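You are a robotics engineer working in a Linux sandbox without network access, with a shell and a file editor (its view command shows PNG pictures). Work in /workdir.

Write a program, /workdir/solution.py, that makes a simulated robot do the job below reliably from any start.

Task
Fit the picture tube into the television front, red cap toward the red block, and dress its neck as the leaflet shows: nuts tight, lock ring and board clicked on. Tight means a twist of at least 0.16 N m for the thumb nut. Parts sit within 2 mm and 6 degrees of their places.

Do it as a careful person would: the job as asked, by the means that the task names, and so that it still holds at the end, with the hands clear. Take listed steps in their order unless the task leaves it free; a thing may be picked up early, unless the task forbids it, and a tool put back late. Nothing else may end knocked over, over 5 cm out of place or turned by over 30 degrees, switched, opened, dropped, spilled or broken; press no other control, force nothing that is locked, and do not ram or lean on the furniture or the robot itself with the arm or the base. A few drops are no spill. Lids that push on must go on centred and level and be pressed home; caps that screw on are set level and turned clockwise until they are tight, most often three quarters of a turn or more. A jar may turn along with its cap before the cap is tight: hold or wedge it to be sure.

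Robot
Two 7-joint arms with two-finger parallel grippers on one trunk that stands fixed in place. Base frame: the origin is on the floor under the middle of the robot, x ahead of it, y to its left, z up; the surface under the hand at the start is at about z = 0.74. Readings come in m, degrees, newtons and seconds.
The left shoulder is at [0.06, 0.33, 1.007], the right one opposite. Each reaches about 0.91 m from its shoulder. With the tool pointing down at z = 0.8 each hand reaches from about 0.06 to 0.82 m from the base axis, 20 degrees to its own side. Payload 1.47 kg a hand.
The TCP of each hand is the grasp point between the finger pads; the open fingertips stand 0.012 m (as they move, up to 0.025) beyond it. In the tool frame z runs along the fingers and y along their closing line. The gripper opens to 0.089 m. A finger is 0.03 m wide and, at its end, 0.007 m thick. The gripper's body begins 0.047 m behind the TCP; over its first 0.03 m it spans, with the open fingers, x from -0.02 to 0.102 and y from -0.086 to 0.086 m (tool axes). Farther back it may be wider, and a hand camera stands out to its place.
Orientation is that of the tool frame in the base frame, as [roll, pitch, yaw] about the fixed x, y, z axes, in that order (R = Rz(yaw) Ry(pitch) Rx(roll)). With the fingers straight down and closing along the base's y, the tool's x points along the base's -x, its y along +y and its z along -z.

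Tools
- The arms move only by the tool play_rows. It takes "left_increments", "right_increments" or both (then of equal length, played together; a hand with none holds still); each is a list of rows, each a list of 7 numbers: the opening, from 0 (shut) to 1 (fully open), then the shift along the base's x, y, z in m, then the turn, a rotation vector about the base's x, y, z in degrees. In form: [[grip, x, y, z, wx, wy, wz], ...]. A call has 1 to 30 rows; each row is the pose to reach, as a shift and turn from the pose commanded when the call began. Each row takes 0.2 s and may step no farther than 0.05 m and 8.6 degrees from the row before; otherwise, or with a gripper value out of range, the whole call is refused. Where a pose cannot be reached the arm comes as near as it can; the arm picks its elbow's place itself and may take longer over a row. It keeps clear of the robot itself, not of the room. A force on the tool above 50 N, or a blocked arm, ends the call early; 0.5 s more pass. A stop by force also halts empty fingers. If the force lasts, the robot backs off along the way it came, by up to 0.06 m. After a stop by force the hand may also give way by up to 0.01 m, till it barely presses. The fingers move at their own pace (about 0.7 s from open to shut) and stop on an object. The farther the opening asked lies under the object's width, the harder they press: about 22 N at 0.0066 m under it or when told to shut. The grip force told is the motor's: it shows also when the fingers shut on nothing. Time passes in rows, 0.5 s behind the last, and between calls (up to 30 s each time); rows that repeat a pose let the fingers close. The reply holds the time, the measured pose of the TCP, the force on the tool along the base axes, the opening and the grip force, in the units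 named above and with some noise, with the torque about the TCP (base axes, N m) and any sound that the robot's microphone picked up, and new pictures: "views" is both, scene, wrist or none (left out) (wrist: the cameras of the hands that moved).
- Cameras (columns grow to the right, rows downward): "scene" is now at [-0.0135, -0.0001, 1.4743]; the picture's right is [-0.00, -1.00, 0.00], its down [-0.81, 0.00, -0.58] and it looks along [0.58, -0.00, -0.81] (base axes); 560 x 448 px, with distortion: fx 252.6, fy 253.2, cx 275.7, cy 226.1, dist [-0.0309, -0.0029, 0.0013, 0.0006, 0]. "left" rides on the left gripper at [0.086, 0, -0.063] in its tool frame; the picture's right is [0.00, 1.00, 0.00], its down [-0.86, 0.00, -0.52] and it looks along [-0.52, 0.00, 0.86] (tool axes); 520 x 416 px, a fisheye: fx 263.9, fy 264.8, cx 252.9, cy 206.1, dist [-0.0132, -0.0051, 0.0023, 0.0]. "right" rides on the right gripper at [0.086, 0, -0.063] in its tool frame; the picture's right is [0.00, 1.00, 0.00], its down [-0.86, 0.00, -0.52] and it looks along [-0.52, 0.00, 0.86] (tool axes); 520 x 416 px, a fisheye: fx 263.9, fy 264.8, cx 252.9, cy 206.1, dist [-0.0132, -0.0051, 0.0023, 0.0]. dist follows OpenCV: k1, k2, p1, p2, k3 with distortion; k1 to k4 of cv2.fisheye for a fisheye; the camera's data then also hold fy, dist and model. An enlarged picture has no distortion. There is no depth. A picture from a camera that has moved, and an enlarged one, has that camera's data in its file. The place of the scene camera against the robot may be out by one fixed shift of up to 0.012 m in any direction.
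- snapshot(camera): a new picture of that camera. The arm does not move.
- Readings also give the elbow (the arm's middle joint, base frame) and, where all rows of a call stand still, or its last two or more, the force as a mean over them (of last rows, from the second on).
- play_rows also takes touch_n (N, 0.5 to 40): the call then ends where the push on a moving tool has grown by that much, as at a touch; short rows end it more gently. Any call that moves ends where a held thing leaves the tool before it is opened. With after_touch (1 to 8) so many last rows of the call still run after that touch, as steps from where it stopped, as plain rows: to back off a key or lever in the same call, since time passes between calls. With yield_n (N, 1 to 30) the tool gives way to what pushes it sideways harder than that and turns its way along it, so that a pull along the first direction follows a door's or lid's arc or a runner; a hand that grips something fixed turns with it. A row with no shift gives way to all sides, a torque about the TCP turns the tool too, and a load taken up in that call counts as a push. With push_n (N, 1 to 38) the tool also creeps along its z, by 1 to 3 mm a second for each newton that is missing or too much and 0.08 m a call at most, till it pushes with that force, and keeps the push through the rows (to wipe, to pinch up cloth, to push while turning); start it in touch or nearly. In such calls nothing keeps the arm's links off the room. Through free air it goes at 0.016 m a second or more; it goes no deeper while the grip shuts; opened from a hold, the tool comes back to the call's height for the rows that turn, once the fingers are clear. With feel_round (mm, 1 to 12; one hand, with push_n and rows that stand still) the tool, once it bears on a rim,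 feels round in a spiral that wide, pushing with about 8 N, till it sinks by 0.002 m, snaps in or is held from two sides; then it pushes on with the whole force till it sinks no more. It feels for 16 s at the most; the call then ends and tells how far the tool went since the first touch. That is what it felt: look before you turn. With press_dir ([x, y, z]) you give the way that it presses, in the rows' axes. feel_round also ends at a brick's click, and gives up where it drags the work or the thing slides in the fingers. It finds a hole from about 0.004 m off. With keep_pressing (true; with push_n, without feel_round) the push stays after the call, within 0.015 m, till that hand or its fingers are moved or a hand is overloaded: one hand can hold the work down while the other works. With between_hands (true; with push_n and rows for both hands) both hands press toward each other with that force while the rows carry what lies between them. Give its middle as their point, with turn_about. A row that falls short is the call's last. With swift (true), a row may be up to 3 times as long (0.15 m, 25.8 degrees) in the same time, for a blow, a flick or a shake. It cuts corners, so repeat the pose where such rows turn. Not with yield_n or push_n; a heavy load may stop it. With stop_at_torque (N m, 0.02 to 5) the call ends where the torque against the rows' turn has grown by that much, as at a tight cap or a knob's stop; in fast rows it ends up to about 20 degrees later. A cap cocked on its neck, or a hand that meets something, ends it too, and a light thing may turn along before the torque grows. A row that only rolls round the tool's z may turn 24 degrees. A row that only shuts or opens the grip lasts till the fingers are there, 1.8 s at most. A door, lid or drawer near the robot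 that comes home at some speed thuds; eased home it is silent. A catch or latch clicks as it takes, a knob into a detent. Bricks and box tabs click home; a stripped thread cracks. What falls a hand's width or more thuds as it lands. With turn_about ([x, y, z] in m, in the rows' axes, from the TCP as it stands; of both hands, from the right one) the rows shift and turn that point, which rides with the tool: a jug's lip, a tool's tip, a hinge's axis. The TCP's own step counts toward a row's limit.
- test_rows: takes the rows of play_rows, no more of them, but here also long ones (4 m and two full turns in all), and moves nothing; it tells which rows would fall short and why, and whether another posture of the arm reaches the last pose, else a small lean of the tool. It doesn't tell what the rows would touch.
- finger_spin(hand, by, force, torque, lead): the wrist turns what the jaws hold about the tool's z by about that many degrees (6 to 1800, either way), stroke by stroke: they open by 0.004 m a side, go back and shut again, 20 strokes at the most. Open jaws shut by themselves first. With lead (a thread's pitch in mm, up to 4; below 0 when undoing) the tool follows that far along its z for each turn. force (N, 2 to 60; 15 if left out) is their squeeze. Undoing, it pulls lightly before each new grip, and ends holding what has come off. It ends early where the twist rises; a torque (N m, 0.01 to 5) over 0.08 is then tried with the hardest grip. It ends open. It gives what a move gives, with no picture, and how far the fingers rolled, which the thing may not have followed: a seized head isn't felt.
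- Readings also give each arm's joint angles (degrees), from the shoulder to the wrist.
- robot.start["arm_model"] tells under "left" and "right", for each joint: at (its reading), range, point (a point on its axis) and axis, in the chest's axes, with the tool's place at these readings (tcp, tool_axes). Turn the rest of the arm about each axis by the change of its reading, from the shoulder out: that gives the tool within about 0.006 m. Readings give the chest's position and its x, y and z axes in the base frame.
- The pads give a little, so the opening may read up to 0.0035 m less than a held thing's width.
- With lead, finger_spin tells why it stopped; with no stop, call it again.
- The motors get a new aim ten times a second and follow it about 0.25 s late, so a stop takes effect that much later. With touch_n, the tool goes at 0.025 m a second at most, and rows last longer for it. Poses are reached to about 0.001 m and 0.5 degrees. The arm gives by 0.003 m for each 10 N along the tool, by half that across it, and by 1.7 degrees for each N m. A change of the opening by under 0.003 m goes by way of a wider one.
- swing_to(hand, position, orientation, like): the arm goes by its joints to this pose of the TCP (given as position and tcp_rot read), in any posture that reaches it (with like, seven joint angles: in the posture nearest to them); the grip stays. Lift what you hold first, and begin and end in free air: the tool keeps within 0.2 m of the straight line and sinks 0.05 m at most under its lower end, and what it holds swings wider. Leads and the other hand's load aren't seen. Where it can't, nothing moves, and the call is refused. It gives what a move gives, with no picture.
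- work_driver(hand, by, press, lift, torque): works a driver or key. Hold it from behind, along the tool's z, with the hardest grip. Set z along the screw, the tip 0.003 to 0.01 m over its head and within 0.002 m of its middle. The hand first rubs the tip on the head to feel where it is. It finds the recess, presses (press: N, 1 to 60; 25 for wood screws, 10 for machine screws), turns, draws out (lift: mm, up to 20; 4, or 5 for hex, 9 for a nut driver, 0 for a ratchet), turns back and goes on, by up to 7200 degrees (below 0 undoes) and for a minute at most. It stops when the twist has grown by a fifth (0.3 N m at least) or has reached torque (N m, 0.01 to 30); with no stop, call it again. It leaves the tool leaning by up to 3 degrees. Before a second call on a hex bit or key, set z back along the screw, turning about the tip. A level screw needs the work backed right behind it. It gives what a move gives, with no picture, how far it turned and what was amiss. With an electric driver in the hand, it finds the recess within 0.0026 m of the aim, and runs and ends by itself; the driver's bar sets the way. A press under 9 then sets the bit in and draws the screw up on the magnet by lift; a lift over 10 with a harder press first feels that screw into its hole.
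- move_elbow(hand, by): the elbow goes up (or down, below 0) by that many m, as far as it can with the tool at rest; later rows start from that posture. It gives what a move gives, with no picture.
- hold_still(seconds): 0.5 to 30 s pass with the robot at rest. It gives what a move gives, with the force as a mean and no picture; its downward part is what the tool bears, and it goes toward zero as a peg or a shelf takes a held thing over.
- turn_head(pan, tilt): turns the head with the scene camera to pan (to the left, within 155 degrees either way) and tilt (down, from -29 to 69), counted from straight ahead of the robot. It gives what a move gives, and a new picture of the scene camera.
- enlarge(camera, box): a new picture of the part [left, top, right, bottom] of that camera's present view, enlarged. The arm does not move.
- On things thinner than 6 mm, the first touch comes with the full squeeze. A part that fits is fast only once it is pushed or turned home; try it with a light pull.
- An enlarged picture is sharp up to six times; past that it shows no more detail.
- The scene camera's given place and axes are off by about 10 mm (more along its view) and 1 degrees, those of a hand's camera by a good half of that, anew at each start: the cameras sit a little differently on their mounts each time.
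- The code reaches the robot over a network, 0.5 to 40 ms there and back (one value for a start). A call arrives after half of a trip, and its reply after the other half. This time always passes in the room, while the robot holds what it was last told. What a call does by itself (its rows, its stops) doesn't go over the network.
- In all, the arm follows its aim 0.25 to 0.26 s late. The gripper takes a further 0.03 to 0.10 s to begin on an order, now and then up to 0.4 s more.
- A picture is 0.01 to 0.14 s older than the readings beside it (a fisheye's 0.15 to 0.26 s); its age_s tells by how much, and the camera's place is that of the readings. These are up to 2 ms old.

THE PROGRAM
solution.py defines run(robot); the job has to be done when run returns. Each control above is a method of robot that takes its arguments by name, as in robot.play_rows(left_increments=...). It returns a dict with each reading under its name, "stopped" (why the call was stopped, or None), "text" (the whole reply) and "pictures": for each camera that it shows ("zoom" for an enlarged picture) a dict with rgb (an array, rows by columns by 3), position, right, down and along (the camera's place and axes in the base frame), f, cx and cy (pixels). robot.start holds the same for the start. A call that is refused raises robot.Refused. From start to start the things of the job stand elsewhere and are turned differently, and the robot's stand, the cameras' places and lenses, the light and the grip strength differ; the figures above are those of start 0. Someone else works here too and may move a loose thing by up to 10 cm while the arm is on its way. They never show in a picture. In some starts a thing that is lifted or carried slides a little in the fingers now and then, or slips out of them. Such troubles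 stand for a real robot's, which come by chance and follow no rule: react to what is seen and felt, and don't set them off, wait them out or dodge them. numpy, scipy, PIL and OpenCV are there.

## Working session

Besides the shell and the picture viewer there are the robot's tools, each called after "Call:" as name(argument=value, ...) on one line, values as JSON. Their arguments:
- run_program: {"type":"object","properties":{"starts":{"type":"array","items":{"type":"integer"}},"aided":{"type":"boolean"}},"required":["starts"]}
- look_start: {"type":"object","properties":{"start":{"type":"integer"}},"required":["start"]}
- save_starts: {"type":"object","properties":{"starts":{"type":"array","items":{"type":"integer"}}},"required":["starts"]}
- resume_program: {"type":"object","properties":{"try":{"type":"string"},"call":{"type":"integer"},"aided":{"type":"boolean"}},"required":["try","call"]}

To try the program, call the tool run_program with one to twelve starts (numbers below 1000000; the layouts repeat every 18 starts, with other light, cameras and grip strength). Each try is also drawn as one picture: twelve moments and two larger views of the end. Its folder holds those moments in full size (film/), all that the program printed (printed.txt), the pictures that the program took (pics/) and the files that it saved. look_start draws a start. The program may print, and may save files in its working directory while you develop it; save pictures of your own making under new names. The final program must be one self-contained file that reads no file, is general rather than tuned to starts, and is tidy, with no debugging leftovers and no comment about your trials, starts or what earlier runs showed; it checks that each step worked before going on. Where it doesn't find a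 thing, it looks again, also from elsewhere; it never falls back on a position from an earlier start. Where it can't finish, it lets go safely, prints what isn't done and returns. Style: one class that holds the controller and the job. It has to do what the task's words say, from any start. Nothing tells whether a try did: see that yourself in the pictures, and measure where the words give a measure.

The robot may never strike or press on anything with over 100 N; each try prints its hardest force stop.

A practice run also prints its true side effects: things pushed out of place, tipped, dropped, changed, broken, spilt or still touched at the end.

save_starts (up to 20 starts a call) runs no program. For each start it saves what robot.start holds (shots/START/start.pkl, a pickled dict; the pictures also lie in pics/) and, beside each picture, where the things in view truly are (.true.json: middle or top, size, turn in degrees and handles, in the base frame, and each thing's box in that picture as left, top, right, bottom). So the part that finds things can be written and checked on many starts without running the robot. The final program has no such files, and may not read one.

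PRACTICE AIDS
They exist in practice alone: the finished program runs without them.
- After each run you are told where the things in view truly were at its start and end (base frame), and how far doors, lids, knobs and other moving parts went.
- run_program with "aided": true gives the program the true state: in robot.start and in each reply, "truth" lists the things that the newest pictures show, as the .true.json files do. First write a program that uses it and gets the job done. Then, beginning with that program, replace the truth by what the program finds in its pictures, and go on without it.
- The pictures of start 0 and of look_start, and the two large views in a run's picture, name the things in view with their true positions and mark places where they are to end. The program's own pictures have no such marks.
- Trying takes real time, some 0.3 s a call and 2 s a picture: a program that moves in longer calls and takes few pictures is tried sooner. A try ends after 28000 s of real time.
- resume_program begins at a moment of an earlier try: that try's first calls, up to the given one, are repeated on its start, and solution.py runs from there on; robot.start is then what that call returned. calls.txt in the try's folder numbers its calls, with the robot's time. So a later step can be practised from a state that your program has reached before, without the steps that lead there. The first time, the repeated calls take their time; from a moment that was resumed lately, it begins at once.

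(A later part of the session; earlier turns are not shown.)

View /workdir/pics/m.png

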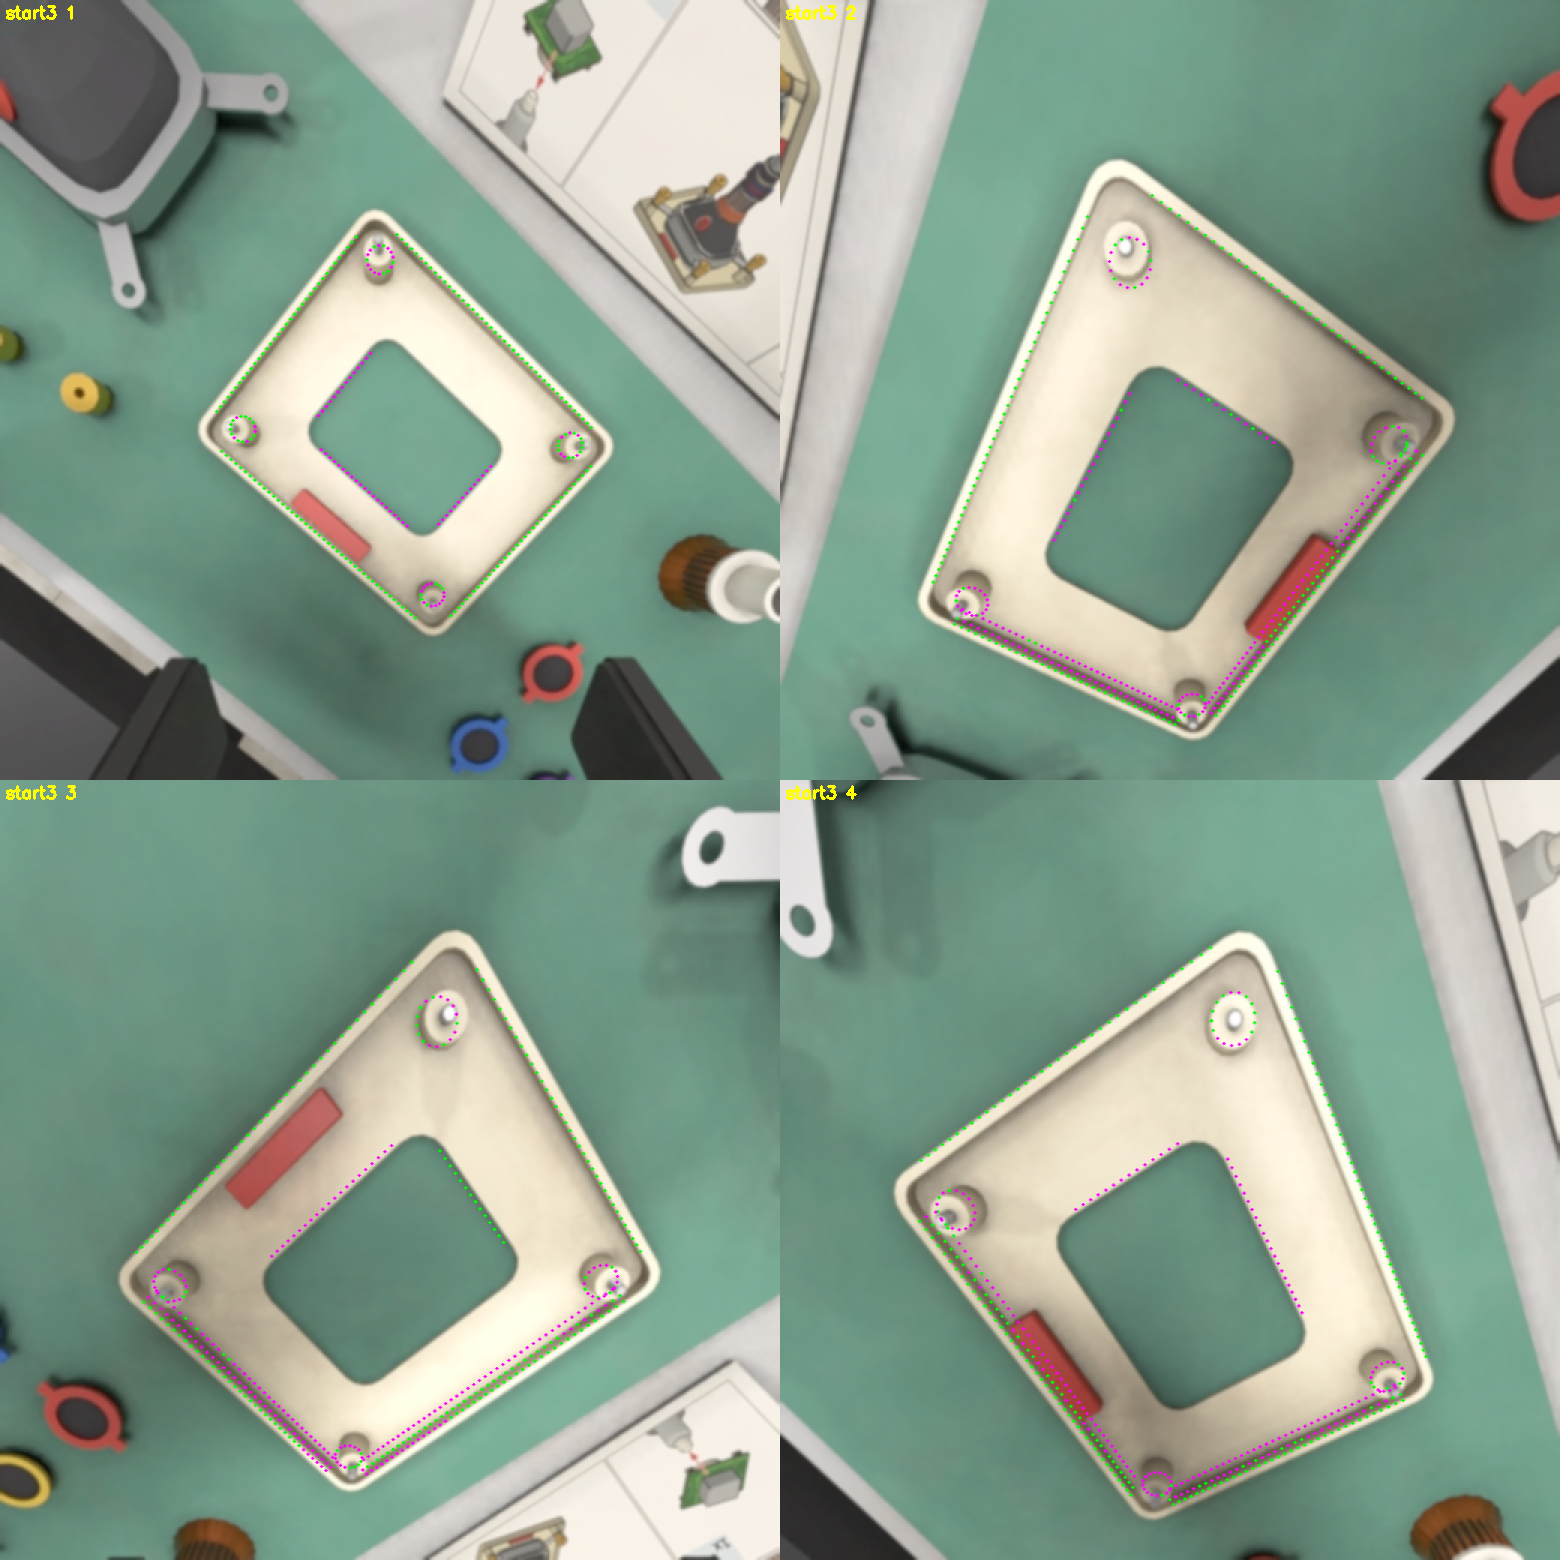

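```bash
cd /workdir && ls && cat src/10_head.py src/20_parts.py
```

```text
__pycache__
build.sh
cal1.py
cal2.py
cal3.py
corr3_left.npy
corr3_right.npy
devlib.py
e.py
m015.py
meas.py
meas2.py
meas3.py
montage.py
off.py
off2.py
pick.py
pics
runs
shots
solution.py
src
start0
t1.py
t2.py
tune.py
tune2.py
tune3.py
view.py
vis.py
"""Assembles the television: tube, thumb nuts, coil, yoke, rings, lock ring and board.

Poses are 4x4 matrices in the base frame, in metres. Shapes are given in millimetres, in a frame at the
foot of each part: x along the long side of the television, -y toward the red block, z up.
"""
from functools import cache
from itertools import pairwise, product
from types import SimpleNamespace

import cv2
import numpy as np
from scipy.spatial.transform import Rotation

MM = 0.001
UP = np.array([0.0, 0.0, 1.0])
FLIP = np.diag([1.0, -1.0, -1.0, 1.0])
CORNERS = ((1, 1), (-1, -1), (-1, 1), (1, -1))
inv = np.linalg.inv
norm = np.linalg.norm


def frame(x=0.0, y=0.0, z=0.0, yaw=0.0, pitch=0.0, roll=0.0):
    pose = np.eye(4)
    pose[:3, :3] = Rotation.from_euler("ZYX", [yaw, pitch, roll], degrees=True).as_matrix()
    pose[:3, 3] = x, y, z
    return pose


def shifted(pose, x=0.0, y=0.0, z=0.0):
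    pose = pose.copy()
    pose[:3, 3] += x, y, z
    return pose


def apply(pose, points):
    return (np.reshape(points, (-1, 3)) @ pose[:3, :3].T + pose[:3, 3]).reshape(np.shape(points))


def wrap(angle):
    return (angle + 180.0) % 360.0 - 180.0


def heading(vector):
    return np.degrees(np.arctan2(vector[1], vector[0]))


def tilt(pose):
    return np.degrees(np.arccos(min(1.0, abs(pose[2, 2]))))


def turn_vector(pose):
    return Rotation.from_matrix(pose[:3, :3]).as_rotvec(degrees=True)


def gap(pose, other):
    """How far two poses are apart, in mm and in degrees."""
    return norm(pose[:3, 3] - other[:3, 3]) / MM, norm(turn_vector(pose @ inv(other)))


def between(start, goal, step=40.0, turn=8.0, spin=None):
    """Poses from start to goal, at most step (mm) and turn (degrees) apart, easing in and out.

    spin is the turn about the vertical, where it is not to go the shortest way.
    """
    if spin is None:
        spin = wrap(heading(goal[:, 0]) - heading(start[:, 0]))
    slant = turn_vector(inv(frame(yaw=spin) @ start) @ goal)
    count = int(np.ceil(max(gap(start, goal)[0] / step, (abs(spin) + norm(slant)) / turn, 0.01)))
    shares = np.cumsum([0.5] + [1.0] * (count - 1) + [0.5]) / count
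    poses = []
    for share in shares:
        pose = frame(yaw=spin * share) @ start
        pose[:3, :3] = pose[:3, :3] @ Rotation.from_rotvec(slant * share, degrees=True).as_matrix()
        pose[:3, 3] = start[:3, 3] + share * (goal[:3, 3] - start[:3, 3])
        poses.append(pose)
    return poses


def camera_pose(picture):
    pose = frame(*picture["position"])
    pose[:3, :3] = Rotation.from_matrix(np.transpose([picture[axis] for axis in ("right", "down", "along")])).as_matrix()
    return pose


def unit(vectors):
    return vectors / np.maximum(norm(vectors, axis=-1, keepdims=True), 1e-12)


def line(start, end, top, bottom=None, radius=0.0, step=4.0):
    """Samples of a straight edge that has the material on its left.

    A row holds a point, the tangent, the depth of the wall under the point, and the radius of a round rod.
    """
    start, end = np.array(start, float), np.array(end, float)
    count = max(1, round(norm(end - start) / step))
    rows = np.zeros((count, 8))
    rows[:, :2] = start + (end - start) * ((np.arange(count) + 0.5) / count)[:, None]
    rows[:, 2:] = top, *unit(end - start), 0.0, 0.0 if bottom is None else top - bottom, radius
    return rows


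def arc(radius, top, bottom=None, centre=(0, 0), span=(0, 360), step=3.0):
    """Samples of a round edge; a span that runs backward makes it the edge of a hole."""
    count = max(6, round(radius * np.radians(abs(span[1] - span[0])) / step))
    angles = np.radians(span[0] + (span[1] - span[0]) * (np.arange(count) + 0.5) / count)
    way = np.sign(span[1] - span[0])
    rows = np.zeros((count, 8))
    rows[:, :2] = centre + radius * np.c_[np.cos(angles), np.sin(angles)]
    rows[:, 3:5] = way * np.c_[-np.sin(angles), np.cos(angles)]
    rows[:, 2], rows[:, 6] = top, 0.0 if bottom is None else top - bottom
    return rows


def hole(radius, top, bottom=None, centre=(0, 0), step=3.0):
    return arc(radius, top, bottom, centre, (360, 0), step)


def sides(half_x, half_y, corner, top, bottom=None, inward=False, step=4.0):
    """The four straight sides of a rectangle, without its corners."""
    x, y = half_x - corner, half_y - corner
    ends = [((-x, -half_y), (x, -half_y)), ((half_x, -y), (half_x, y)),
            ((x, half_y), (-x, half_y)), ((-half_x, y), (-half_x, -y))]
    return np.vstack([line(*(pair[::-1] if inward else pair), top, bottom, step=step) for pair in ends])


def shank(radius, bottom, top):
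    """The two outlines of an upright cylinder."""
    return np.array([[0, 0, z, 0, 0, 1, 0, side * radius] for z in np.arange(bottom, top, 3.0) for side in (1, -1)])


def mirrored(rows):
    """A quarter of a shape, repeated in all four quadrants."""
    return np.vstack([rows * [x, y, 1, y, x, 1, 1, 1] for x, y in CORNERS])


def path(corners, top, bottom=None, radius=0.0, step=4.0):
    return np.vstack([line(a, b, top, bottom, radius, step) for a, b in zip(corners, corners[1:])])


def spots(top, *places):
    return np.array([[x, y, top, 1, 0, 0, 0, 0] for x, y in places], float)


def project(view, points):
    local = apply(inv(view.pose), points)
    return view.centre + view.focal * local[..., :2] / np.maximum(local[..., 2:], MM)


def sample(image, pixels):
    pixels = pixels.astype(np.float32)
    return cv2.remap(image, pixels[..., 0], pixels[..., 1], cv2.INTER_LINEAR, borderMode=cv2.BORDER_REPLICATE)


def nudged(pose, change):
    """The pose after a shift (mm) and a turn (degrees) about its own origin, both along the base axes."""
    pose = shifted(pose, *change[:3] * MM)
    pose[:3, :3] = Rotation.from_rotvec(change[3:6], degrees=True).as_matrix() @ pose[:3, :3]
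    return pose


def solve(errors, spread, rounds=5):
    """Robust least squares: the change that makes the errors small, each unknown held to its expected spread."""
    axes = np.diag(spread)[np.nonzero(spread)]
    amount = np.zeros(len(axes))
    for _ in range(rounds):
        error = errors(amount @ axes)
        slopes = np.array([errors(amount @ axes + 1e-3 * axis) - error for axis in axes]) / 1e-3
        weighted = slopes / (1 + error ** 2)
        amount -= np.linalg.solve(weighted @ slopes.T + np.eye(len(axes)), weighted @ error + amount)
    return amount @ axes


def part(name, edges, paint, symmetry, solids=(), **handling):
    """A kind of part.

    edges, paint (coloured patches) and solids (radius and top of what hides edges) tell how it looks;
    symmetry is the turn that maps its outline on itself, 0 if it is round. Of the handling, width is where
    the fingers hold it, hold the place of the fingertips, yaws and leans the ways the hand may stand, fits
    the turn between equally good seats, entry the height over the front from which it is lowered, press
    the force that seats it, and rest the height at which it waits over the mat.
    """
    edges = np.vstack(edges)
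    usual = dict(yaws=range(0, 360, 30), leans=(0, -8, 8), fits=symmetry or 30, entry=NECK_TOP, press=4.0,
                 rest=0.0, snaps=False, play=0.0)
    return SimpleNamespace(name=name, edges=edges, paint=paint, symmetry=symmetry, solids=solids,
                           radius=norm(edges[:, :2], axis=1).max(),
                           height=max([edges[:, 2].max()] + [top for _, top in solids]), **usual | handling)


def magnet(colour):
    tab = np.vstack([line((27.3, 0), (27.3, 3.2), 3, 0, step=1.6), line((27, 3.5), (21, 3.5), 3, 0, step=1.6)])
    return part(f"{colour} ring",
                [mirrored(tab), mirrored(arc(20.45, 3, 0, span=(13, 90), step=2)), hole(14.6, 3, 0, step=2)],
                [(colour, arc(17.5, 3)), (colour, spots(3, (24, 0), (-24, 0)))], 180,
                width=40.9, hold=(0, 0, -0.3), yaws=(0, 180), rest=8.0)


NECK_TOP = 189.0
STUDS = [(82.0 * x, 66.0 * y) for x, y in CORNERS]
RIM_EDGES = [sides(105, 87.5, 16, 14.2, 0), sides(101, 83.5, 12, 14.2, 3.2, inward=True)]
BLOCK = ("red", line((-26, -73), (26, -73), 14))
WIRE = [(10, -47.9), (19, -47.9), (42.1, -46), (58.2, -33.2), (60.5, -14), (60.5, 0)]
DODECAGON = [(11.5 * np.cos(a), 11.5 * np.sin(a)) for a in np.radians(np.arange(15, 376, 30))]
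TRACES = np.vstack([line(a, b, 14, step=1.5) for a, b in [
    ((5, -19.8), (-20, -19.8)), ((8.5, -25.3), (17.5, -16)), ((17.7, -15), (17.7, -2)), ((20.3, -14), (20.3, 1)),
    ((6, 20), (6, 14)), ((9.9, 14), (9.9, 20)), ((11, 20), (11, 14)), ((15, 14), (15, 20)), ((-16.6, 8), (-16.6, 0))]])

RIM = part("television front", RIM_EDGES, [BLOCK, ("pale", sides(103, 85.5, 16, 14))], 360, solids=[(13, NECK_TOP)])
FRONT = part("television front",
             RIM_EDGES + [sides(56, 43, 14, 3.1, 0, inward=True)] + [arc(7.9, 24.2, centre=stud) for stud in STUDS],
             [BLOCK, ("pale", sides(80, 55, 10, 3, step=10))], 360)
TUBE = part("picture tube",
            [mirrored(np.vstack([hole(4.05, 22.8, 20.6, STUDS[0], 2), arc(9.4, 22.8, 20.6, STUDS[0], (-60, 140), 2),
                                 line((66.3, 43), (78.3, 52.7), 22.8, 20.6), line((72.3, 68.5), (56.3, 55.6), 22.8, 20.6),
                                 line((64, 0), (64, 16), 30.3), line((24, 51.55), (0, 51.55), 30.3),
                                 line((54.9, 16), (54.9, 0), 30.3), line((0, 42.4), (24, 42.4), 30.3)])),
             shank(11.15, 100, 172)],
            [("red", spots(52, (0, -37), (4, -37), (-4, -37))), ("dark", sides(46, 34, 16, 36, step=8))], 360,
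            solids=[(6, 185), (11, 178), (22, 90), (36, 60)],
            width=22.4, hold=(0, 0, 133), leans=(0,), entry=15.0, press=8.0)
NUT = part("thumb nut", [path(DODECAGON, 20, 9, step=1.2), hole(3.4, 20, step=1)], [("yellow", arc(7.3, 20))], 30,
           width=22.4, hold=(0, 0, 8), leans=(0,), entry=35.0, press=2.5)
COIL = part("coil",
            [mirrored(path(WIRE, 3.5, radius=side)) for side in (3.12, -3.12)]
            + [sides(8.9, 5.9, 1.5, 17.3, step=2) + [0, 50.4, 0, 0, 0, 0, 0, 0]],
            [("dark", mirrored(path(WIRE, 3.5))), ("pale", spots(17.3, (0, 50), (5, 50), (-5, 50)))], 360,
            width=18.2, hold=(0, 58, 8.5), yaws=(90, 270), leans=(0, 7, 9, -8), entry=NECK_TOP + 1, play=20.0)
YOKE = part("yoke", [arc(14.15, 67.1, step=2), hole(11.6, 68, step=2), arc(22.45, 40, 37, step=2),
                     shank(14.25, 44, 66), arc(28.2, 0.3)],
            [("copper", arc(26, 7)), ("pale", arc(18.5, 40))], 0, solids=[(13.8, 67), (22, 37)],
            width=28.5, hold=(0, 0, 48), leans=(0, -8, -14), press=7.0)
MAGNETS = [magnet(colour) for colour in ("purple", "red", "blue")]
SPACER = part("spacer", [arc(19.48, 3, 0, step=2), hole(14.6, 3, 0, step=2)], [("yellow", arc(17, 3))], 0,
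              width=38.9, hold=(0, 0, -0.3), rest=8.0)
LOCK = part("lock ring", [arc(18.75, 12.9, 0, step=2), hole(11.6, 12.9, 6, step=2)], [("dark", arc(15.2, 13))], 0,
            width=38.0, hold=(0, 0, 3.5), press=12.0, snaps=True)
BOARD = part("board", [sides(26, 26, 3, 14, 12.4, step=2), sides(12, 12, 2, 27, step=2)],
             [("green", sides(21, 21, 0, 14)), ("pale", sides(8, 8, 0, 27))], 90, solids=[(14, 26)],
             width=26.1, hold=(0, 0, 17), yaws=range(0, 360, 90), fits=360, press=16.0, snaps=True)

# The leaflet: each part with the place of its foot in the front's frame.
STEPS = ([(TUBE, (0, 0, 4))] + [(NUT, (*stud, 32)) for stud in STUDS] + [(COIL, (0, 0, 34)), (YOKE, (0, 0, 78))]
         + [(MAGNETS[layer // 2], (0, 0, 118 + 3 * layer)) for layer in range(6)]
         + [(SPACER, (0, 0, 136)), (LOCK, (0, 0, 140)), (BOARD, (0, 0, 181))])
LOWEST_RING = 124.0
NUT_DOWN = 27.0
HOVER = 10.0

HANDS = {"left": 1, "right": -1}
FULL_OPENING = 89.0
TABLE = 0.74
WORKSPACE = ((0.18, 0.9), (-0.66, 0.72))
HUES = {"mat": (-0.55, -0.22), "red": (1.3, -0.05), "blue": (-0.6, 0.75), "purple": (0.55, 0.85),
        "yellow": (0.22, -1.3), "green": (-0.45, -0.95), "grey": (0.03, -0.05), "copper": (0.85, -1.0)}
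LEVEL = np.array([20, 20, 0, 0, 0, 20.0])
FREE = np.array([20, 20, 10, 10, 10, 20.0])
```

```bash
cd /workdir && cat src/30_see.py
```

```text
class TelevisionAssembler:
    """Controls both arms and carries out the leaflet."""

    def __init__(self, robot):
        self.robot = robot
        self.state = robot.start
        self.lens = dict(robot.start["pictures"])
        self.aim = {hand: self.tool(hand) for hand in HANDS}
        self.opening = dict.fromkeys(HANDS, FULL_OPENING)
        self.mount = {hand: inv(self.tool(hand)) @ camera_pose(self.lens[hand]) for hand in HANDS}
        self.stated_mount = dict(self.mount)
        self.shoulder = {hand: np.add(self.state["chest position"], [0.06, 0.33 * side, 0])
                         for hand, side in HANDS.items()}
        self.todo = list(STEPS)
        self.front = frame(z=TABLE)
        self.neck = np.zeros(3)
        self.mat = None
        self.scene_shift = np.zeros(3)
        self.loose, self.fitted = [], []
        self.load = None
        self.clicked = False

    # ---- Measuring parts in pictures

    def enlarge(self, camera, pose, points):
        """A sharp, undistorted picture of the points, by a camera that stands at pose."""
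        lens = self.lens[camera]
        local = apply(inv(pose), points)
        off_axis = norm(local[:, :2], axis=1)
        angle = np.arctan2(off_axis, local[:, 2])
        distance = angle if lens.get("model") == "fisheye" else np.tan(np.minimum(angle, 1.3))
        pixels = [lens["cx"], lens["cy"]] + lens["f"] * unit(local[:, :2]) * distance[:, None]
        size = np.array(np.shape(lens["rgb"])[1::-1])
        low, high = np.clip(pixels.min(0) - 4, 0, size), np.clip(pixels.max(0) + 4, 0, size)
        half = np.maximum((high - low) / 2, 44)
        middle = np.clip((low + high) / 2, half, size - half)
        box = [int(edge) for edge in (*(middle - half), *(middle + half))]
        return self.robot.enlarge(camera=camera, box=box)["pictures"]["zoom"]

    def photograph(self, hand, points, margin):
        """The hand camera's view of the points, with a margin (mm) round them."""
        tool = self.tool(hand)
        points = np.vstack([points + np.array([x, y, 0]) * margin * MM for x, y in CORNERS])
        picture = self.enlarge(hand, tool @ self.mount[hand], points)
        tool[:3, :3] = (camera_pose(picture) @ inv(self.stated_mount[hand]))[:3, :3]
        return SimpleNamespace(rgb=cv2.GaussianBlur(np.float32(picture["rgb"]), (0, 0), 0.8), focal=picture["f"],
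                               centre=np.array([picture["cx"], picture["cy"]]), pose=tool @ self.mount[hand],
                               tool=tool, opening=self.width(hand))

    def overview(self):
        """The whole workspace, put together from enlargements of the scene camera as if it looked straight down."""
        self.state = self.robot.turn_head(pan=0, tilt=55)
        stated = camera_pose(self.state["pictures"]["scene"])
        (near, far), (right, left) = WORKSPACE
        view = SimpleNamespace(pose=frame(*stated[:3, 3] + self.scene_shift, -90) @ FLIP, focal=760.0,
                               centre=np.zeros(2), tool=None)
        view.centre = -project(view, [far, left, TABLE])
        width, height = np.int32(project(view, [near, right, TABLE]))
        canvas = np.zeros((height, width, 3), np.uint8)
        to_ray = view.pose[:3, :3] @ inv([[view.focal, 0, view.centre[0]], [0, view.focal, view.centre[1]], [0, 0, 1]])
        for xs in pairwise(np.linspace(near, far, 3)):
            for ys in pairwise(np.linspace(right, left, 4)):
                tile = self.enlarge("scene", stated, np.array([[x, y, TABLE] for x in xs for y in ys]))
                to_pixel = [[tile["f"], 0, tile["cx"]], [0, tile["f"], tile["cy"]], [0, 0, 1]] @ camera_pose(tile)[:3, :3].T
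                cv2.warpPerspective(np.array(tile["rgb"], np.uint8), to_pixel @ to_ray, (width, height), canvas,
                                    cv2.INTER_LINEAR | cv2.WARP_INVERSE_MAP, cv2.BORDER_TRANSPARENT)
        view.rgb = np.float32(canvas)
        return view

    @staticmethod
    def hand_boxes(opening):
        """The hand as boxes in the tool frame (mm), two corners each; the fingers come first."""
        half = opening / 2
        finger = [[(-15, half, -30), (15, half + 8, 24)], [(-9, half, -30), (9, half + 15, 12)],
                  [(-16, half, -47), (16, half + 24, -14)], [(-10, 0, -100), (10, half + 42, -47)]]
        body = [[(-24, -42, -125), (24, 42, -47)], [(-56, -16, -125), (0, 16, -80)],
                [(0, -22, -125), (112, 22, -60)], [(-48, -48, -300), (48, 48, -135)]]
        return np.sort(np.vstack([finger, np.array(finger) * [1, -1, 1], body]), axis=1)

    def visible(self, view, points):
        """Which points lie in the picture and not behind a finger."""
        pixels = project(view, points)
        seen = ((pixels > 4) & (pixels < np.array(view.rgb.shape[1::-1]) - 5)).all(-1)
        if view.tool is not None:
            eye = apply(inv(view.tool), view.pose[:3, 3]) / MM
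            sight = apply(inv(view.tool), points) / MM - eye + 1e-9
            for low, high in self.hand_boxes(view.opening - 0.6)[:9]:
                ends = np.stack([(low - eye) / sight, (high - eye) / sight])
                enters, leaves = ends.min(0).max(-1), ends.max(0).min(-1)
                seen &= (enters > leaves) | (enters > 1) | (leaves < 0)
        return seen

    def contour(self, view, kind, pose, reach):
        """The points (m, in the part's frame) where a part shows a clear edge, and the tangents there."""
        eye = apply(inv(pose), view.pose[:3, 3]) / MM
        points, tangents, drop, rod = np.split(kind.edges, [3, 6, 7], axis=1)
        points = points + rod * unit(np.cross(tangents, eye - points))
        facing = (np.cross(tangents, UP) * unit(eye - points)).sum(1)
        wall = facing * drop[:, 0] * view.focal / norm(eye - points, axis=1)
        wide = wall > 1.5 * reach + 1
        top = wide | (wall < 0.7)
        points = np.vstack([points[top], (points - drop * UP)[wide]])
        tangents = np.vstack([tangents[top], tangents[wide]])
        seen = self.visible(view, apply(pose, points * MM))
        sight = eye - points
        for radius, height in kind.solids:
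            way = sight[:, :2] * ((height - points[:, 2]) / sight[:, 2])[:, None]
            along = np.clip(-(points[:, :2] * way).sum(1) / ((way ** 2).sum(1) + 1e-9), 0, 1)
            seen &= (norm(points[:, :2] + along[:, None] * way, axis=1) > radius) | (points[:, 2] > height - 0.5)
        return points[seen] * MM, tangents[seen]

    def match(self, view, kind, pose, reach):
        """Pairs the contour with the edges that the picture shows within reach (pixels) of it."""
        points, tangents = self.contour(view, kind, pose, reach)
        if len(points) < 10:
            return None
        pixels = project(view, apply(pose, points))
        along = unit(project(view, apply(pose, points + 1e-4 * tangents)) - pixels)
        normals = along[:, ::-1] * [1, -1]
        steps = np.arange(-reach - 1, reach + 1.01, 0.5)
        across = pixels[:, None] + steps[:, None] * normals[:, None]
        profile = np.mean([sample(view.rgb, across + side * along[:, None]) for side in (-2, 0, 2)], axis=0)
        slope = norm(profile[:, 2:] - profile[:, :-2], axis=2)
        peaks = (slope[:, 1:-1] > slope[:, :-2]) & (slope[:, 1:-1] >= slope[:, 2:])
        ranked = peaks * slope[:, 1:-1] * np.exp(-0.5 * (steps[2:-2] / reach) ** 2)
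        best, rows = ranked.argmax(1), np.arange(len(points))
        before, peak, after = (slope[rows, best + k] for k in range(3))
        offset = steps[best + 2] + np.clip((before - after) / np.minimum(before - 2 * peak + after, -1e-6), -1, 1) / 4
        contrast = ranked.max(1) / (profile.mean((1, 2)) + 25)
        return SimpleNamespace(points=points, pixels=pixels + offset[:, None] * normals, normals=normals,
                               offset=offset, weight=np.clip((contrast - 0.03) / 0.1, 0, 1))

    @staticmethod
    def misfit(view, pose, pairs):
        return pairs.weight * ((project(view, apply(pose, pairs.points)) - pairs.pixels) * pairs.normals).sum(1)

    def fit(self, view, kind, pose, spread):
        """Draws a pose onto the edges in the picture. Returns it, and the share of the contour that agrees."""
        pixel = norm(pose[:3, 3] - view.pose[:3, 3]) / view.focal / MM
        spread = spread * [1, 1, 1, 1, 1, kind.symmetry > 0]
        for reach in np.clip(np.array([max(1.5, kind.radius / 35), 1.5, 1.0, 0.6, 0.4]) / pixel, 2, 10):
            pairs = self.match(view, kind, pose, reach)
            if pairs is None:
                return pose, 0.0
            pose = nudged(pose, solve(lambda change: self.misfit(view, nudged(pose, change), pairs) * 3 / reach, spread))
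        agreeing = np.abs(self.misfit(view, pose, pairs)) < pairs.weight * max(1.0, 0.25 / pixel)
        return pose, np.mean(agreeing & (pairs.weight > 0.2))

    @staticmethod
    def colours(rgb, middle_grey):
        """Where a picture has each of the colours that parts are told by."""
        tone = np.log(rgb + 10)
        red, blue = tone[..., 0] - tone[..., 1], tone[..., 2] - tone[..., 1]
        nearest = np.argmin([(red - hue[0]) ** 2 + (blue - hue[1]) ** 2 for hue in HUES.values()], axis=0)
        masks = {name: nearest == index for index, name in enumerate(HUES)}
        bright = rgb.max(-1) / middle_grey
        return masks | {"dark": (bright < 0.7) & (masks["grey"] | masks["mat"]), "pale": (bright > 0.6) & masks["grey"]}

    def scan(self, view, kind, pose, reach, turn, cell):
        """Scores every place within reach (mm) and turn (degrees) of a pose, by edge directions and colours.

        Returns the best score for each cell of a grid about the pose, and the turn that gave it.
        """
        cells, border = np.int32(np.broadcast_to(reach, 2) / cell), int((kind.radius + 8) / cell) + 3
        steps = [np.arange(-count - border, count + border + 1) * cell for count in cells]
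        grid = np.stack(np.meshgrid(*steps, 0.0, indexing="ij"), axis=-1)[:, :, 0]
        blur = 0.4 * cell * MM * view.focal / norm(pose[:3, 3] - view.pose[:3, 3])
        image = cv2.GaussianBlur(view.rgb, (0, 0), max(blur, 0.3))
        middle_grey = np.median(view.rgb[::4, ::4].max(-1)) + 1

        @cache
        def layer(height):
            points = apply(pose, (grid + height * UP) * MM)
            return sample(image, project(view, points)), self.visible(view, points)

        def soften(values, height):
            return cv2.GaussianBlur(np.float32(values * layer(height)[1]), (0, 0), 0.6)

        terms = []
        edges = kind.edges[kind.edges[:, 5] == 0]
        edges = edges[::max(1, len(edges) // 70)]
        edges[:, :3] += edges[:, 7:] * np.cross(edges[:, 3:6], UP)
        for height in np.unique(edges[:, 2]):
            dx, dy = np.gradient(np.log(layer(height)[0] + 20), axis=(0, 1))
            total = (dx ** 2 + dy ** 2).sum(-1) + 0.012
            maps = [soften(each.sum(-1) / total, height) for each in (dy ** 2 - dx ** 2, -2 * dx * dy)]
            terms.append((edges[edges[:, 2] == height], maps, 1 / len(edges)))
        for index, (name, rows) in enumerate(kind.paint):
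            maps = [soften(self.colours(layer(rows[0, 2])[0], middle_grey)[name], rows[0, 2])]
            terms.append((rows, maps, 1 / len(rows) / len(kind.paint)))
            if index == 0:
                around = arc(kind.radius + 8, 0, step=kind.radius / 2)
                terms.append((around, maps, -0.6 / len(around)))

        size = 2 * cells + 1
        best, turns = np.full(size, -1.0, np.float32), np.zeros(size)
        turn = min(turn, kind.symmetry / 2)
        for angle in np.linspace(-turn, turn, 1 + 2 * round(np.radians(turn) * kind.radius / cell / 1.5)):
            score, spin = np.zeros_like(best), frame(yaw=angle)
            for rows, maps, weight in terms:
                corners = np.rint(apply(spin, rows[:, :3])[:, :2] / cell).astype(int) + border
                doubled = 2 * (np.arctan2(rows[:, 4], rows[:, 3]) + np.radians(angle))
                gains = np.c_[np.cos(doubled), np.sin(doubled)] if len(maps) == 2 else np.ones((len(rows), 1))
                for (i, j), gain in zip(corners, np.float32(weight * gains)):
                    for values, factor in zip(maps, gain):
                        score += factor * values[i:i + size[0], j:j + size[1]]
            turns[score > best] = angle
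            best = np.maximum(best, score)
        return best, turns

    def detect(self, view, kind, pose, reach, turn=180, cell=None, count=1):
        """The likeliest places of a kind of part near a pose, best first, each with its score (up to 2)."""
        cell = cell or max(kind.radius / 24, np.max(reach) / 350)
        scores, turns = self.scan(view, kind, pose, reach, turn, cell)
        found = []
        for _ in range(count):
            i, j = np.unravel_index(scores.argmax(), scores.shape)
            x, y = (np.array([i, j]) - np.array(scores.shape) // 2) * cell * MM
            found.append((pose @ frame(x, y, 0, turns[i, j]), float(scores[i, j])))
            cv2.circle(scores, (int(j), int(i)), int(1.5 * kind.radius / cell), -1, -1)
        return found

    def measure(self, view, kind, guess, reach, turn=180, least_score=0.7):
        """The pose of a part near a guess, or None. Height and slant stay as guessed unless the picture differs."""
        pose, score = self.detect(view, kind, guess, reach, turn)[0]
        if kind.radius > 40:
            pose, _ = self.detect(view, kind, pose, kind.radius / 12, 5, kind.radius / 80)[0]
        kept, kept_share = self.fit(view, kind, pose, LEVEL)
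        free, free_share = self.fit(view, kind, self.fit(view, kind, kept, FREE)[0], FREE)
        differs = abs((inv(kept) @ free)[2, 3]) > 0.8 * MM or tilt(inv(kept) @ free) > 45 / kind.radius
        pose, share = (free, free_share) if differs and free_share > kept_share + 0.03 else (kept, kept_share)
        self.note(view, kind, guess, score, kept, kept_share, free, free_share, pose)
        return pose if score > least_score and share > 0.5 else None

    def look(self, hand, kind, guess, reach, turn=180, least_score=0.7):
        """Takes a picture with the hand's camera and measures a part in it."""
        view = self.photograph(hand, apply(guess, kind.edges[:, :3] * MM), reach)
        pose = self.measure(view, kind, guess, reach, turn, least_score)
        if kind is BOARD and pose is not None and turn > 45:
            return max((pose @ frame(yaw=yaw) for yaw in range(0, 360, 90)), key=lambda pose: self.traces(view, pose))
        return pose

    @staticmethod
    def traces(view, pose):
        """How well the board's printed traces agree with a pose; the outline alone leaves four ways open."""
        outward = np.cross(TRACES[:, 3:6], UP)
        points = TRACES[:, :3] + np.array([-0.7, 0.5])[:, None, None] * outward
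        on, beside = np.log(sample(view.rgb, project(view, apply(pose, points * MM)))[..., 1] + 10)
        return np.clip(on - beside, -0.1, 0.1).mean()
```

```bash
cd /workdir && cat src/40_move.py
```

```text
    # ---- Moving the hands

    def tool(self, hand):
        return frame(*self.state[f"{hand}_position"], *self.state[f"{hand}_tcp_rot"][::-1])

    def width(self, hand):
        return self.state[f"{hand}_grip_width"] / MM

    def play(self, hand, poses, **options):
        """Leads a hand through the poses. Returns why it stopped early, or None."""
        for first in range(0, len(poses), 30):
            batch, start = poses[first:first + 30], self.aim[hand]
            rows, turned = [], np.zeros(3)
            for pose in batch:
                turn = turn_vector(pose @ inv(start))
                turned = min(turn, turn - 360 * unit(turn), key=lambda each: norm(each - turned))
                rows.append(np.r_[self.opening[hand] / FULL_OPENING, pose[:3, 3] - start[:3, 3], turned].tolist())
            self.state = self.robot.play_rows(**{f"{hand}_increments": rows}, **options)
            self.clicked |= any(sound in str(self.state.get("heard")) for sound in ("snap", "click"))
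            distance, angle = gap(self.tool(hand), batch[-1])
            if self.state["stopped"] or distance > 10 or angle > 4:
                self.aim[hand] = self.tool(hand)
                return self.state["stopped"] or "the arm fell short"
            self.aim[hand] = batch[-1]
        return None

    def move(self, hand, goal, step=10.0, rest=0, **options):
        return self.play(hand, between(self.aim[hand], goal, step, 5.0) + [goal] * rest, **options)

    def set_grip(self, hand, opening):
        self.opening[hand] = min(opening, FULL_OPENING)
        self.play(hand, [self.aim[hand]] * (3 if opening == 0 else 1))

    def descend(self, hand, goals, force):
        """Goes slowly through the goals until the tool is pushed back with that force. Returns whether it was."""
        self.aim[hand] = self.tool(hand)
        last_stretch = shifted(goals[-1], z=min(0.006, (self.aim[hand][2, 3] - goals[-1][2, 3]) / 2))
        stops = [self.aim[hand], *goals[:-1], last_stretch]
        poses = [pose for start, goal in pairwise(stops) for pose in between(start, goal, 2.5, 2.0)]
        return bool(self.play(hand, poses + between(last_stretch, goals[-1], 1.0) + [goals[-1]], touch_n=force))

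    def twist(self, hand, pose):
        """How far the camera's side is turned from facing away from the shoulder; the last joint follows this."""
        return wrap(heading(pose[:, 0]) - heading(pose[:3, 3] - self.shoulder[hand]))

    def spare_reach(self, hand, pose):
        """How much farther out (mm) the arm could hold this pose."""
        wrist = pose[:3, 3] - 0.247 * pose[:3, 2] - self.shoulder[hand]
        return (np.sqrt(max(0.649 ** 2 - wrist[2] ** 2, 0)) + 0.076 - norm(wrist[:2])) / MM

    def within_reach(self, hand, pose, spare=8.0):
        outward = unit(pose[:2, 3] - self.shoulder[hand][:2])
        return shifted(pose, *outward * min(0, self.spare_reach(hand, pose) - spare) * MM)

    def obstacles(self, without=None):
        """Points on everything that stands on the table."""
        things = [(FRONT, self.front)] + [(thing.kind, thing.pose) for thing in self.loose if thing is not without]
        things += [(kind, self.front @ seat) for kind, seat in self.fitted if kind is TUBE]
        shapes = [np.vstack([kind.edges[::3]] + [arc(*solid, step=6) for solid in kind.solids]) for kind, _ in things]
        return np.vstack([apply(pose, shape[:, :3] * MM) for shape, (_, pose) in zip(shapes, things)])

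    def room(self, pose, boxes, obstacles):
        """The room (mm) that boxes in the tool frame leave to the obstacles, and to the leaflet behind the mat."""
        local = apply(inv(pose), obstacles[norm(obstacles[:, :2] - pose[:2, 3], axis=1) < 0.22]) / MM
        outside = np.maximum(boxes[:, :1] - local, local - boxes[:, 1:])
        distance = norm(np.maximum(outside, 0), axis=-1) + np.minimum(outside.max(-1), 0)
        corners = apply(pose, np.stack([boxes[:, pick, range(3)] for pick in product((0, 1), repeat=3)]) * MM)
        height = corners[..., 2] - self.front[2, 3]
        behind = np.maximum(self.mat[:, 0].max() + 0.02 + 0.25 * height - corners[..., 0], height - 0.28)
        return distance.min(initial=100), behind.min() / MM

    def park(self, hand):
        home = frame(0.3, 0.47 * HANDS[hand], TABLE + 0.33) @ FLIP
        if gap(self.aim[hand], home)[0] > 20:
            self.travel(hand, home)

    def travel(self, hand, goal):
        """Goes up, across at a height that clears everything, and down to the goal. Returns why it stopped."""
        start = self.aim[hand]
        wrist = self.state[f"{hand}_joint angles"][6] * HANDS[hand]
        bearing = [heading(pose[:3, 3] - self.shoulder[hand]) for pose in (start, goal)]
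        spin = self.twist(hand, goal) - wrist - wrap(self.twist(hand, start) - wrist) + bearing[1] - bearing[0]
        boxes = self.hand_boxes(max(self.opening[hand], self.width(hand)))
        if self.load and self.load.hand == hand:
            shape = self.load.thing.kind.edges[:, :3]
            points = apply(self.load.pose, np.vstack([shape, shape * [1, 1, 0]]) * MM) / MM
            boxes = np.vstack([boxes, [[points.min(0), points.max(0)]]])
        obstacles = self.obstacles(self.load and self.load.thing)
        lowest = max(start[2, 3], goal[2, 3])
        for height in np.arange(lowest, max(lowest, TABLE + 0.33) + 0.02, 0.02):
            up, over = (self.within_reach(hand, shifted(pose, z=height - pose[2, 3])) for pose in (start, goal))
            across = between(up, over, spin=spin)
            if self.mat is None or all(min(self.room(pose, boxes, obstacles)) > 16 for pose in across):
                break
        rise = between(start, up, 25.0) if gap(start, up)[0] > 2 else []
        sink = between(over, goal, 25.0) if gap(over, goal)[0] > 2 else []
        return self.play(hand, (rise + across if rise else between(start, over, spin=spin)) + sink + [goal] * 3)

    def go(self, hand, goal):
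        """Takes a hand to the goal, with the other one out of its way."""
        for other in HANDS.keys() - {hand}:
            self.park(other)
        return self.travel(hand, goal)

    # ---- Choosing hand and grip

    @staticmethod
    def grip(kind, yaw, lean):
        """The pose of the tool in the frame of the part that it holds."""
        finger = np.sqrt(55 ** 2 - (kind.width / 2 - 9) ** 2) - 30.7
        return frame(*np.array(kind.hold) * MM, yaw, lean) @ frame(z=finger * MM) @ FLIP

    def strain(self, hand, pose, boxes, obstacles, least_room):
        """How awkward a pose is: infinite if the arm cannot hold it, or with less than least_room (mm)."""
        spare, twist = self.spare_reach(hand, pose), abs(self.twist(hand, pose))
        if spare < 8 or twist > 150:
            return np.inf
        room, behind = self.room(pose, boxes, obstacles)
        if room < least_room:
            return np.inf
        return max(0, 35 - spare) / 15 + (twist / 130) ** 4 + max(0, 14 - room) / 3 + max(0, 10 - behind) / 15

    def best_move(self, thing, start, goals, lift):
        """The easiest way for one hand to take a thing from start to one of the goals, coming from lift (mm) above."""
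        kind, obstacles = thing.kind, self.obstacles(thing)
        boxes = self.hand_boxes(kind.width + 16)
        best = SimpleNamespace(cost=np.inf)
        for lean, hand, yaw in product(kind.leans, HANDS, kind.yaws):
            grip = self.grip(kind, yaw, lean)
            cost = abs(lean) / 8 + abs(self.twist(hand, start @ grip) - self.twist(hand, self.aim[hand])) / 500
            if cost < best.cost:
                cost += self.strain(hand, start @ grip, boxes, obstacles, -np.inf)
            for index, goal in enumerate(goals):
                spare = self.spare_reach(hand, shifted(goal @ grip, z=lift * MM)) + kind.play
                if cost < best.cost and spare > 4:
                    total = (cost + max(0, 20 - spare) / 8 + self.strain(hand, goal @ grip, boxes, obstacles, 0)
                             + abs(self.twist(hand, goal @ grip) - self.twist(hand, start @ grip)) / 500)
                    if total < best.cost:
                        best = SimpleNamespace(cost=total, hand=hand, grip=grip, goal=goal, index=index)
        return best

    def free_spots(self, thing, near):
        """Poses in which a thing could be set down on the mat, nearest first."""
        kind, obstacles = thing.kind, self.obstacles(thing)[:, :2]
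        places = np.array(list(product(*(np.arange(low, high, 0.025) for low, high in zip(self.mat.min(0), self.mat.max(0))))))
        for place in sorted(places, key=lambda place: norm(place - near)):
            on_mat = cv2.pointPolygonTest(np.float32(self.mat), place.tolist(), True) > (0.5 * kind.radius + 10) * MM
            nearby = obstacles[norm(obstacles - place, axis=1) < (kind.radius + 30) * MM]
            if on_mat and norm(place - self.front[:2, 3]) > 0.12 and (norm(nearby - place, axis=1) > 0.045).all():
                for yaw in range(0, kind.fits, 45):
                    spot = frame(*place, self.front[2, 3], yaw)
                    outline = apply(spot, kind.edges[::4, :3] * MM)[:, None, :2]
                    if norm(outline - nearby, axis=-1).min(initial=1) > 0.015:
                        yield spot

    def plan(self, thing, seats):
        """How to move a thing to one of its seats, or else to a spot from which the other hand can."""
        lift = thing.kind.entry + HOVER - seats[0][2, 3] / MM
        goals = [self.front @ seat for seat in seats]
        move = self.best_move(thing, thing.pose, goals, lift)
        if move.cost < np.inf:
            move.seat = seats[move.index]
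            return move
        relays = []
        for spot in self.free_spots(thing, self.front[:2, 3] * [0.7, 0.5]):
            move = self.best_move(thing, thing.pose, [spot], HOVER)
            if move.cost < np.inf:
                move.cost, move.seat = move.cost + self.best_move(thing, spot, goals, lift).cost, None
                relays += [move] if move.cost < np.inf else []
            if len(relays) == 25:
                break
        if not relays:
            raise RuntimeError(f"no hand can bring the {thing.kind.name} to its place")
        return min(relays, key=lambda move: move.cost)
```

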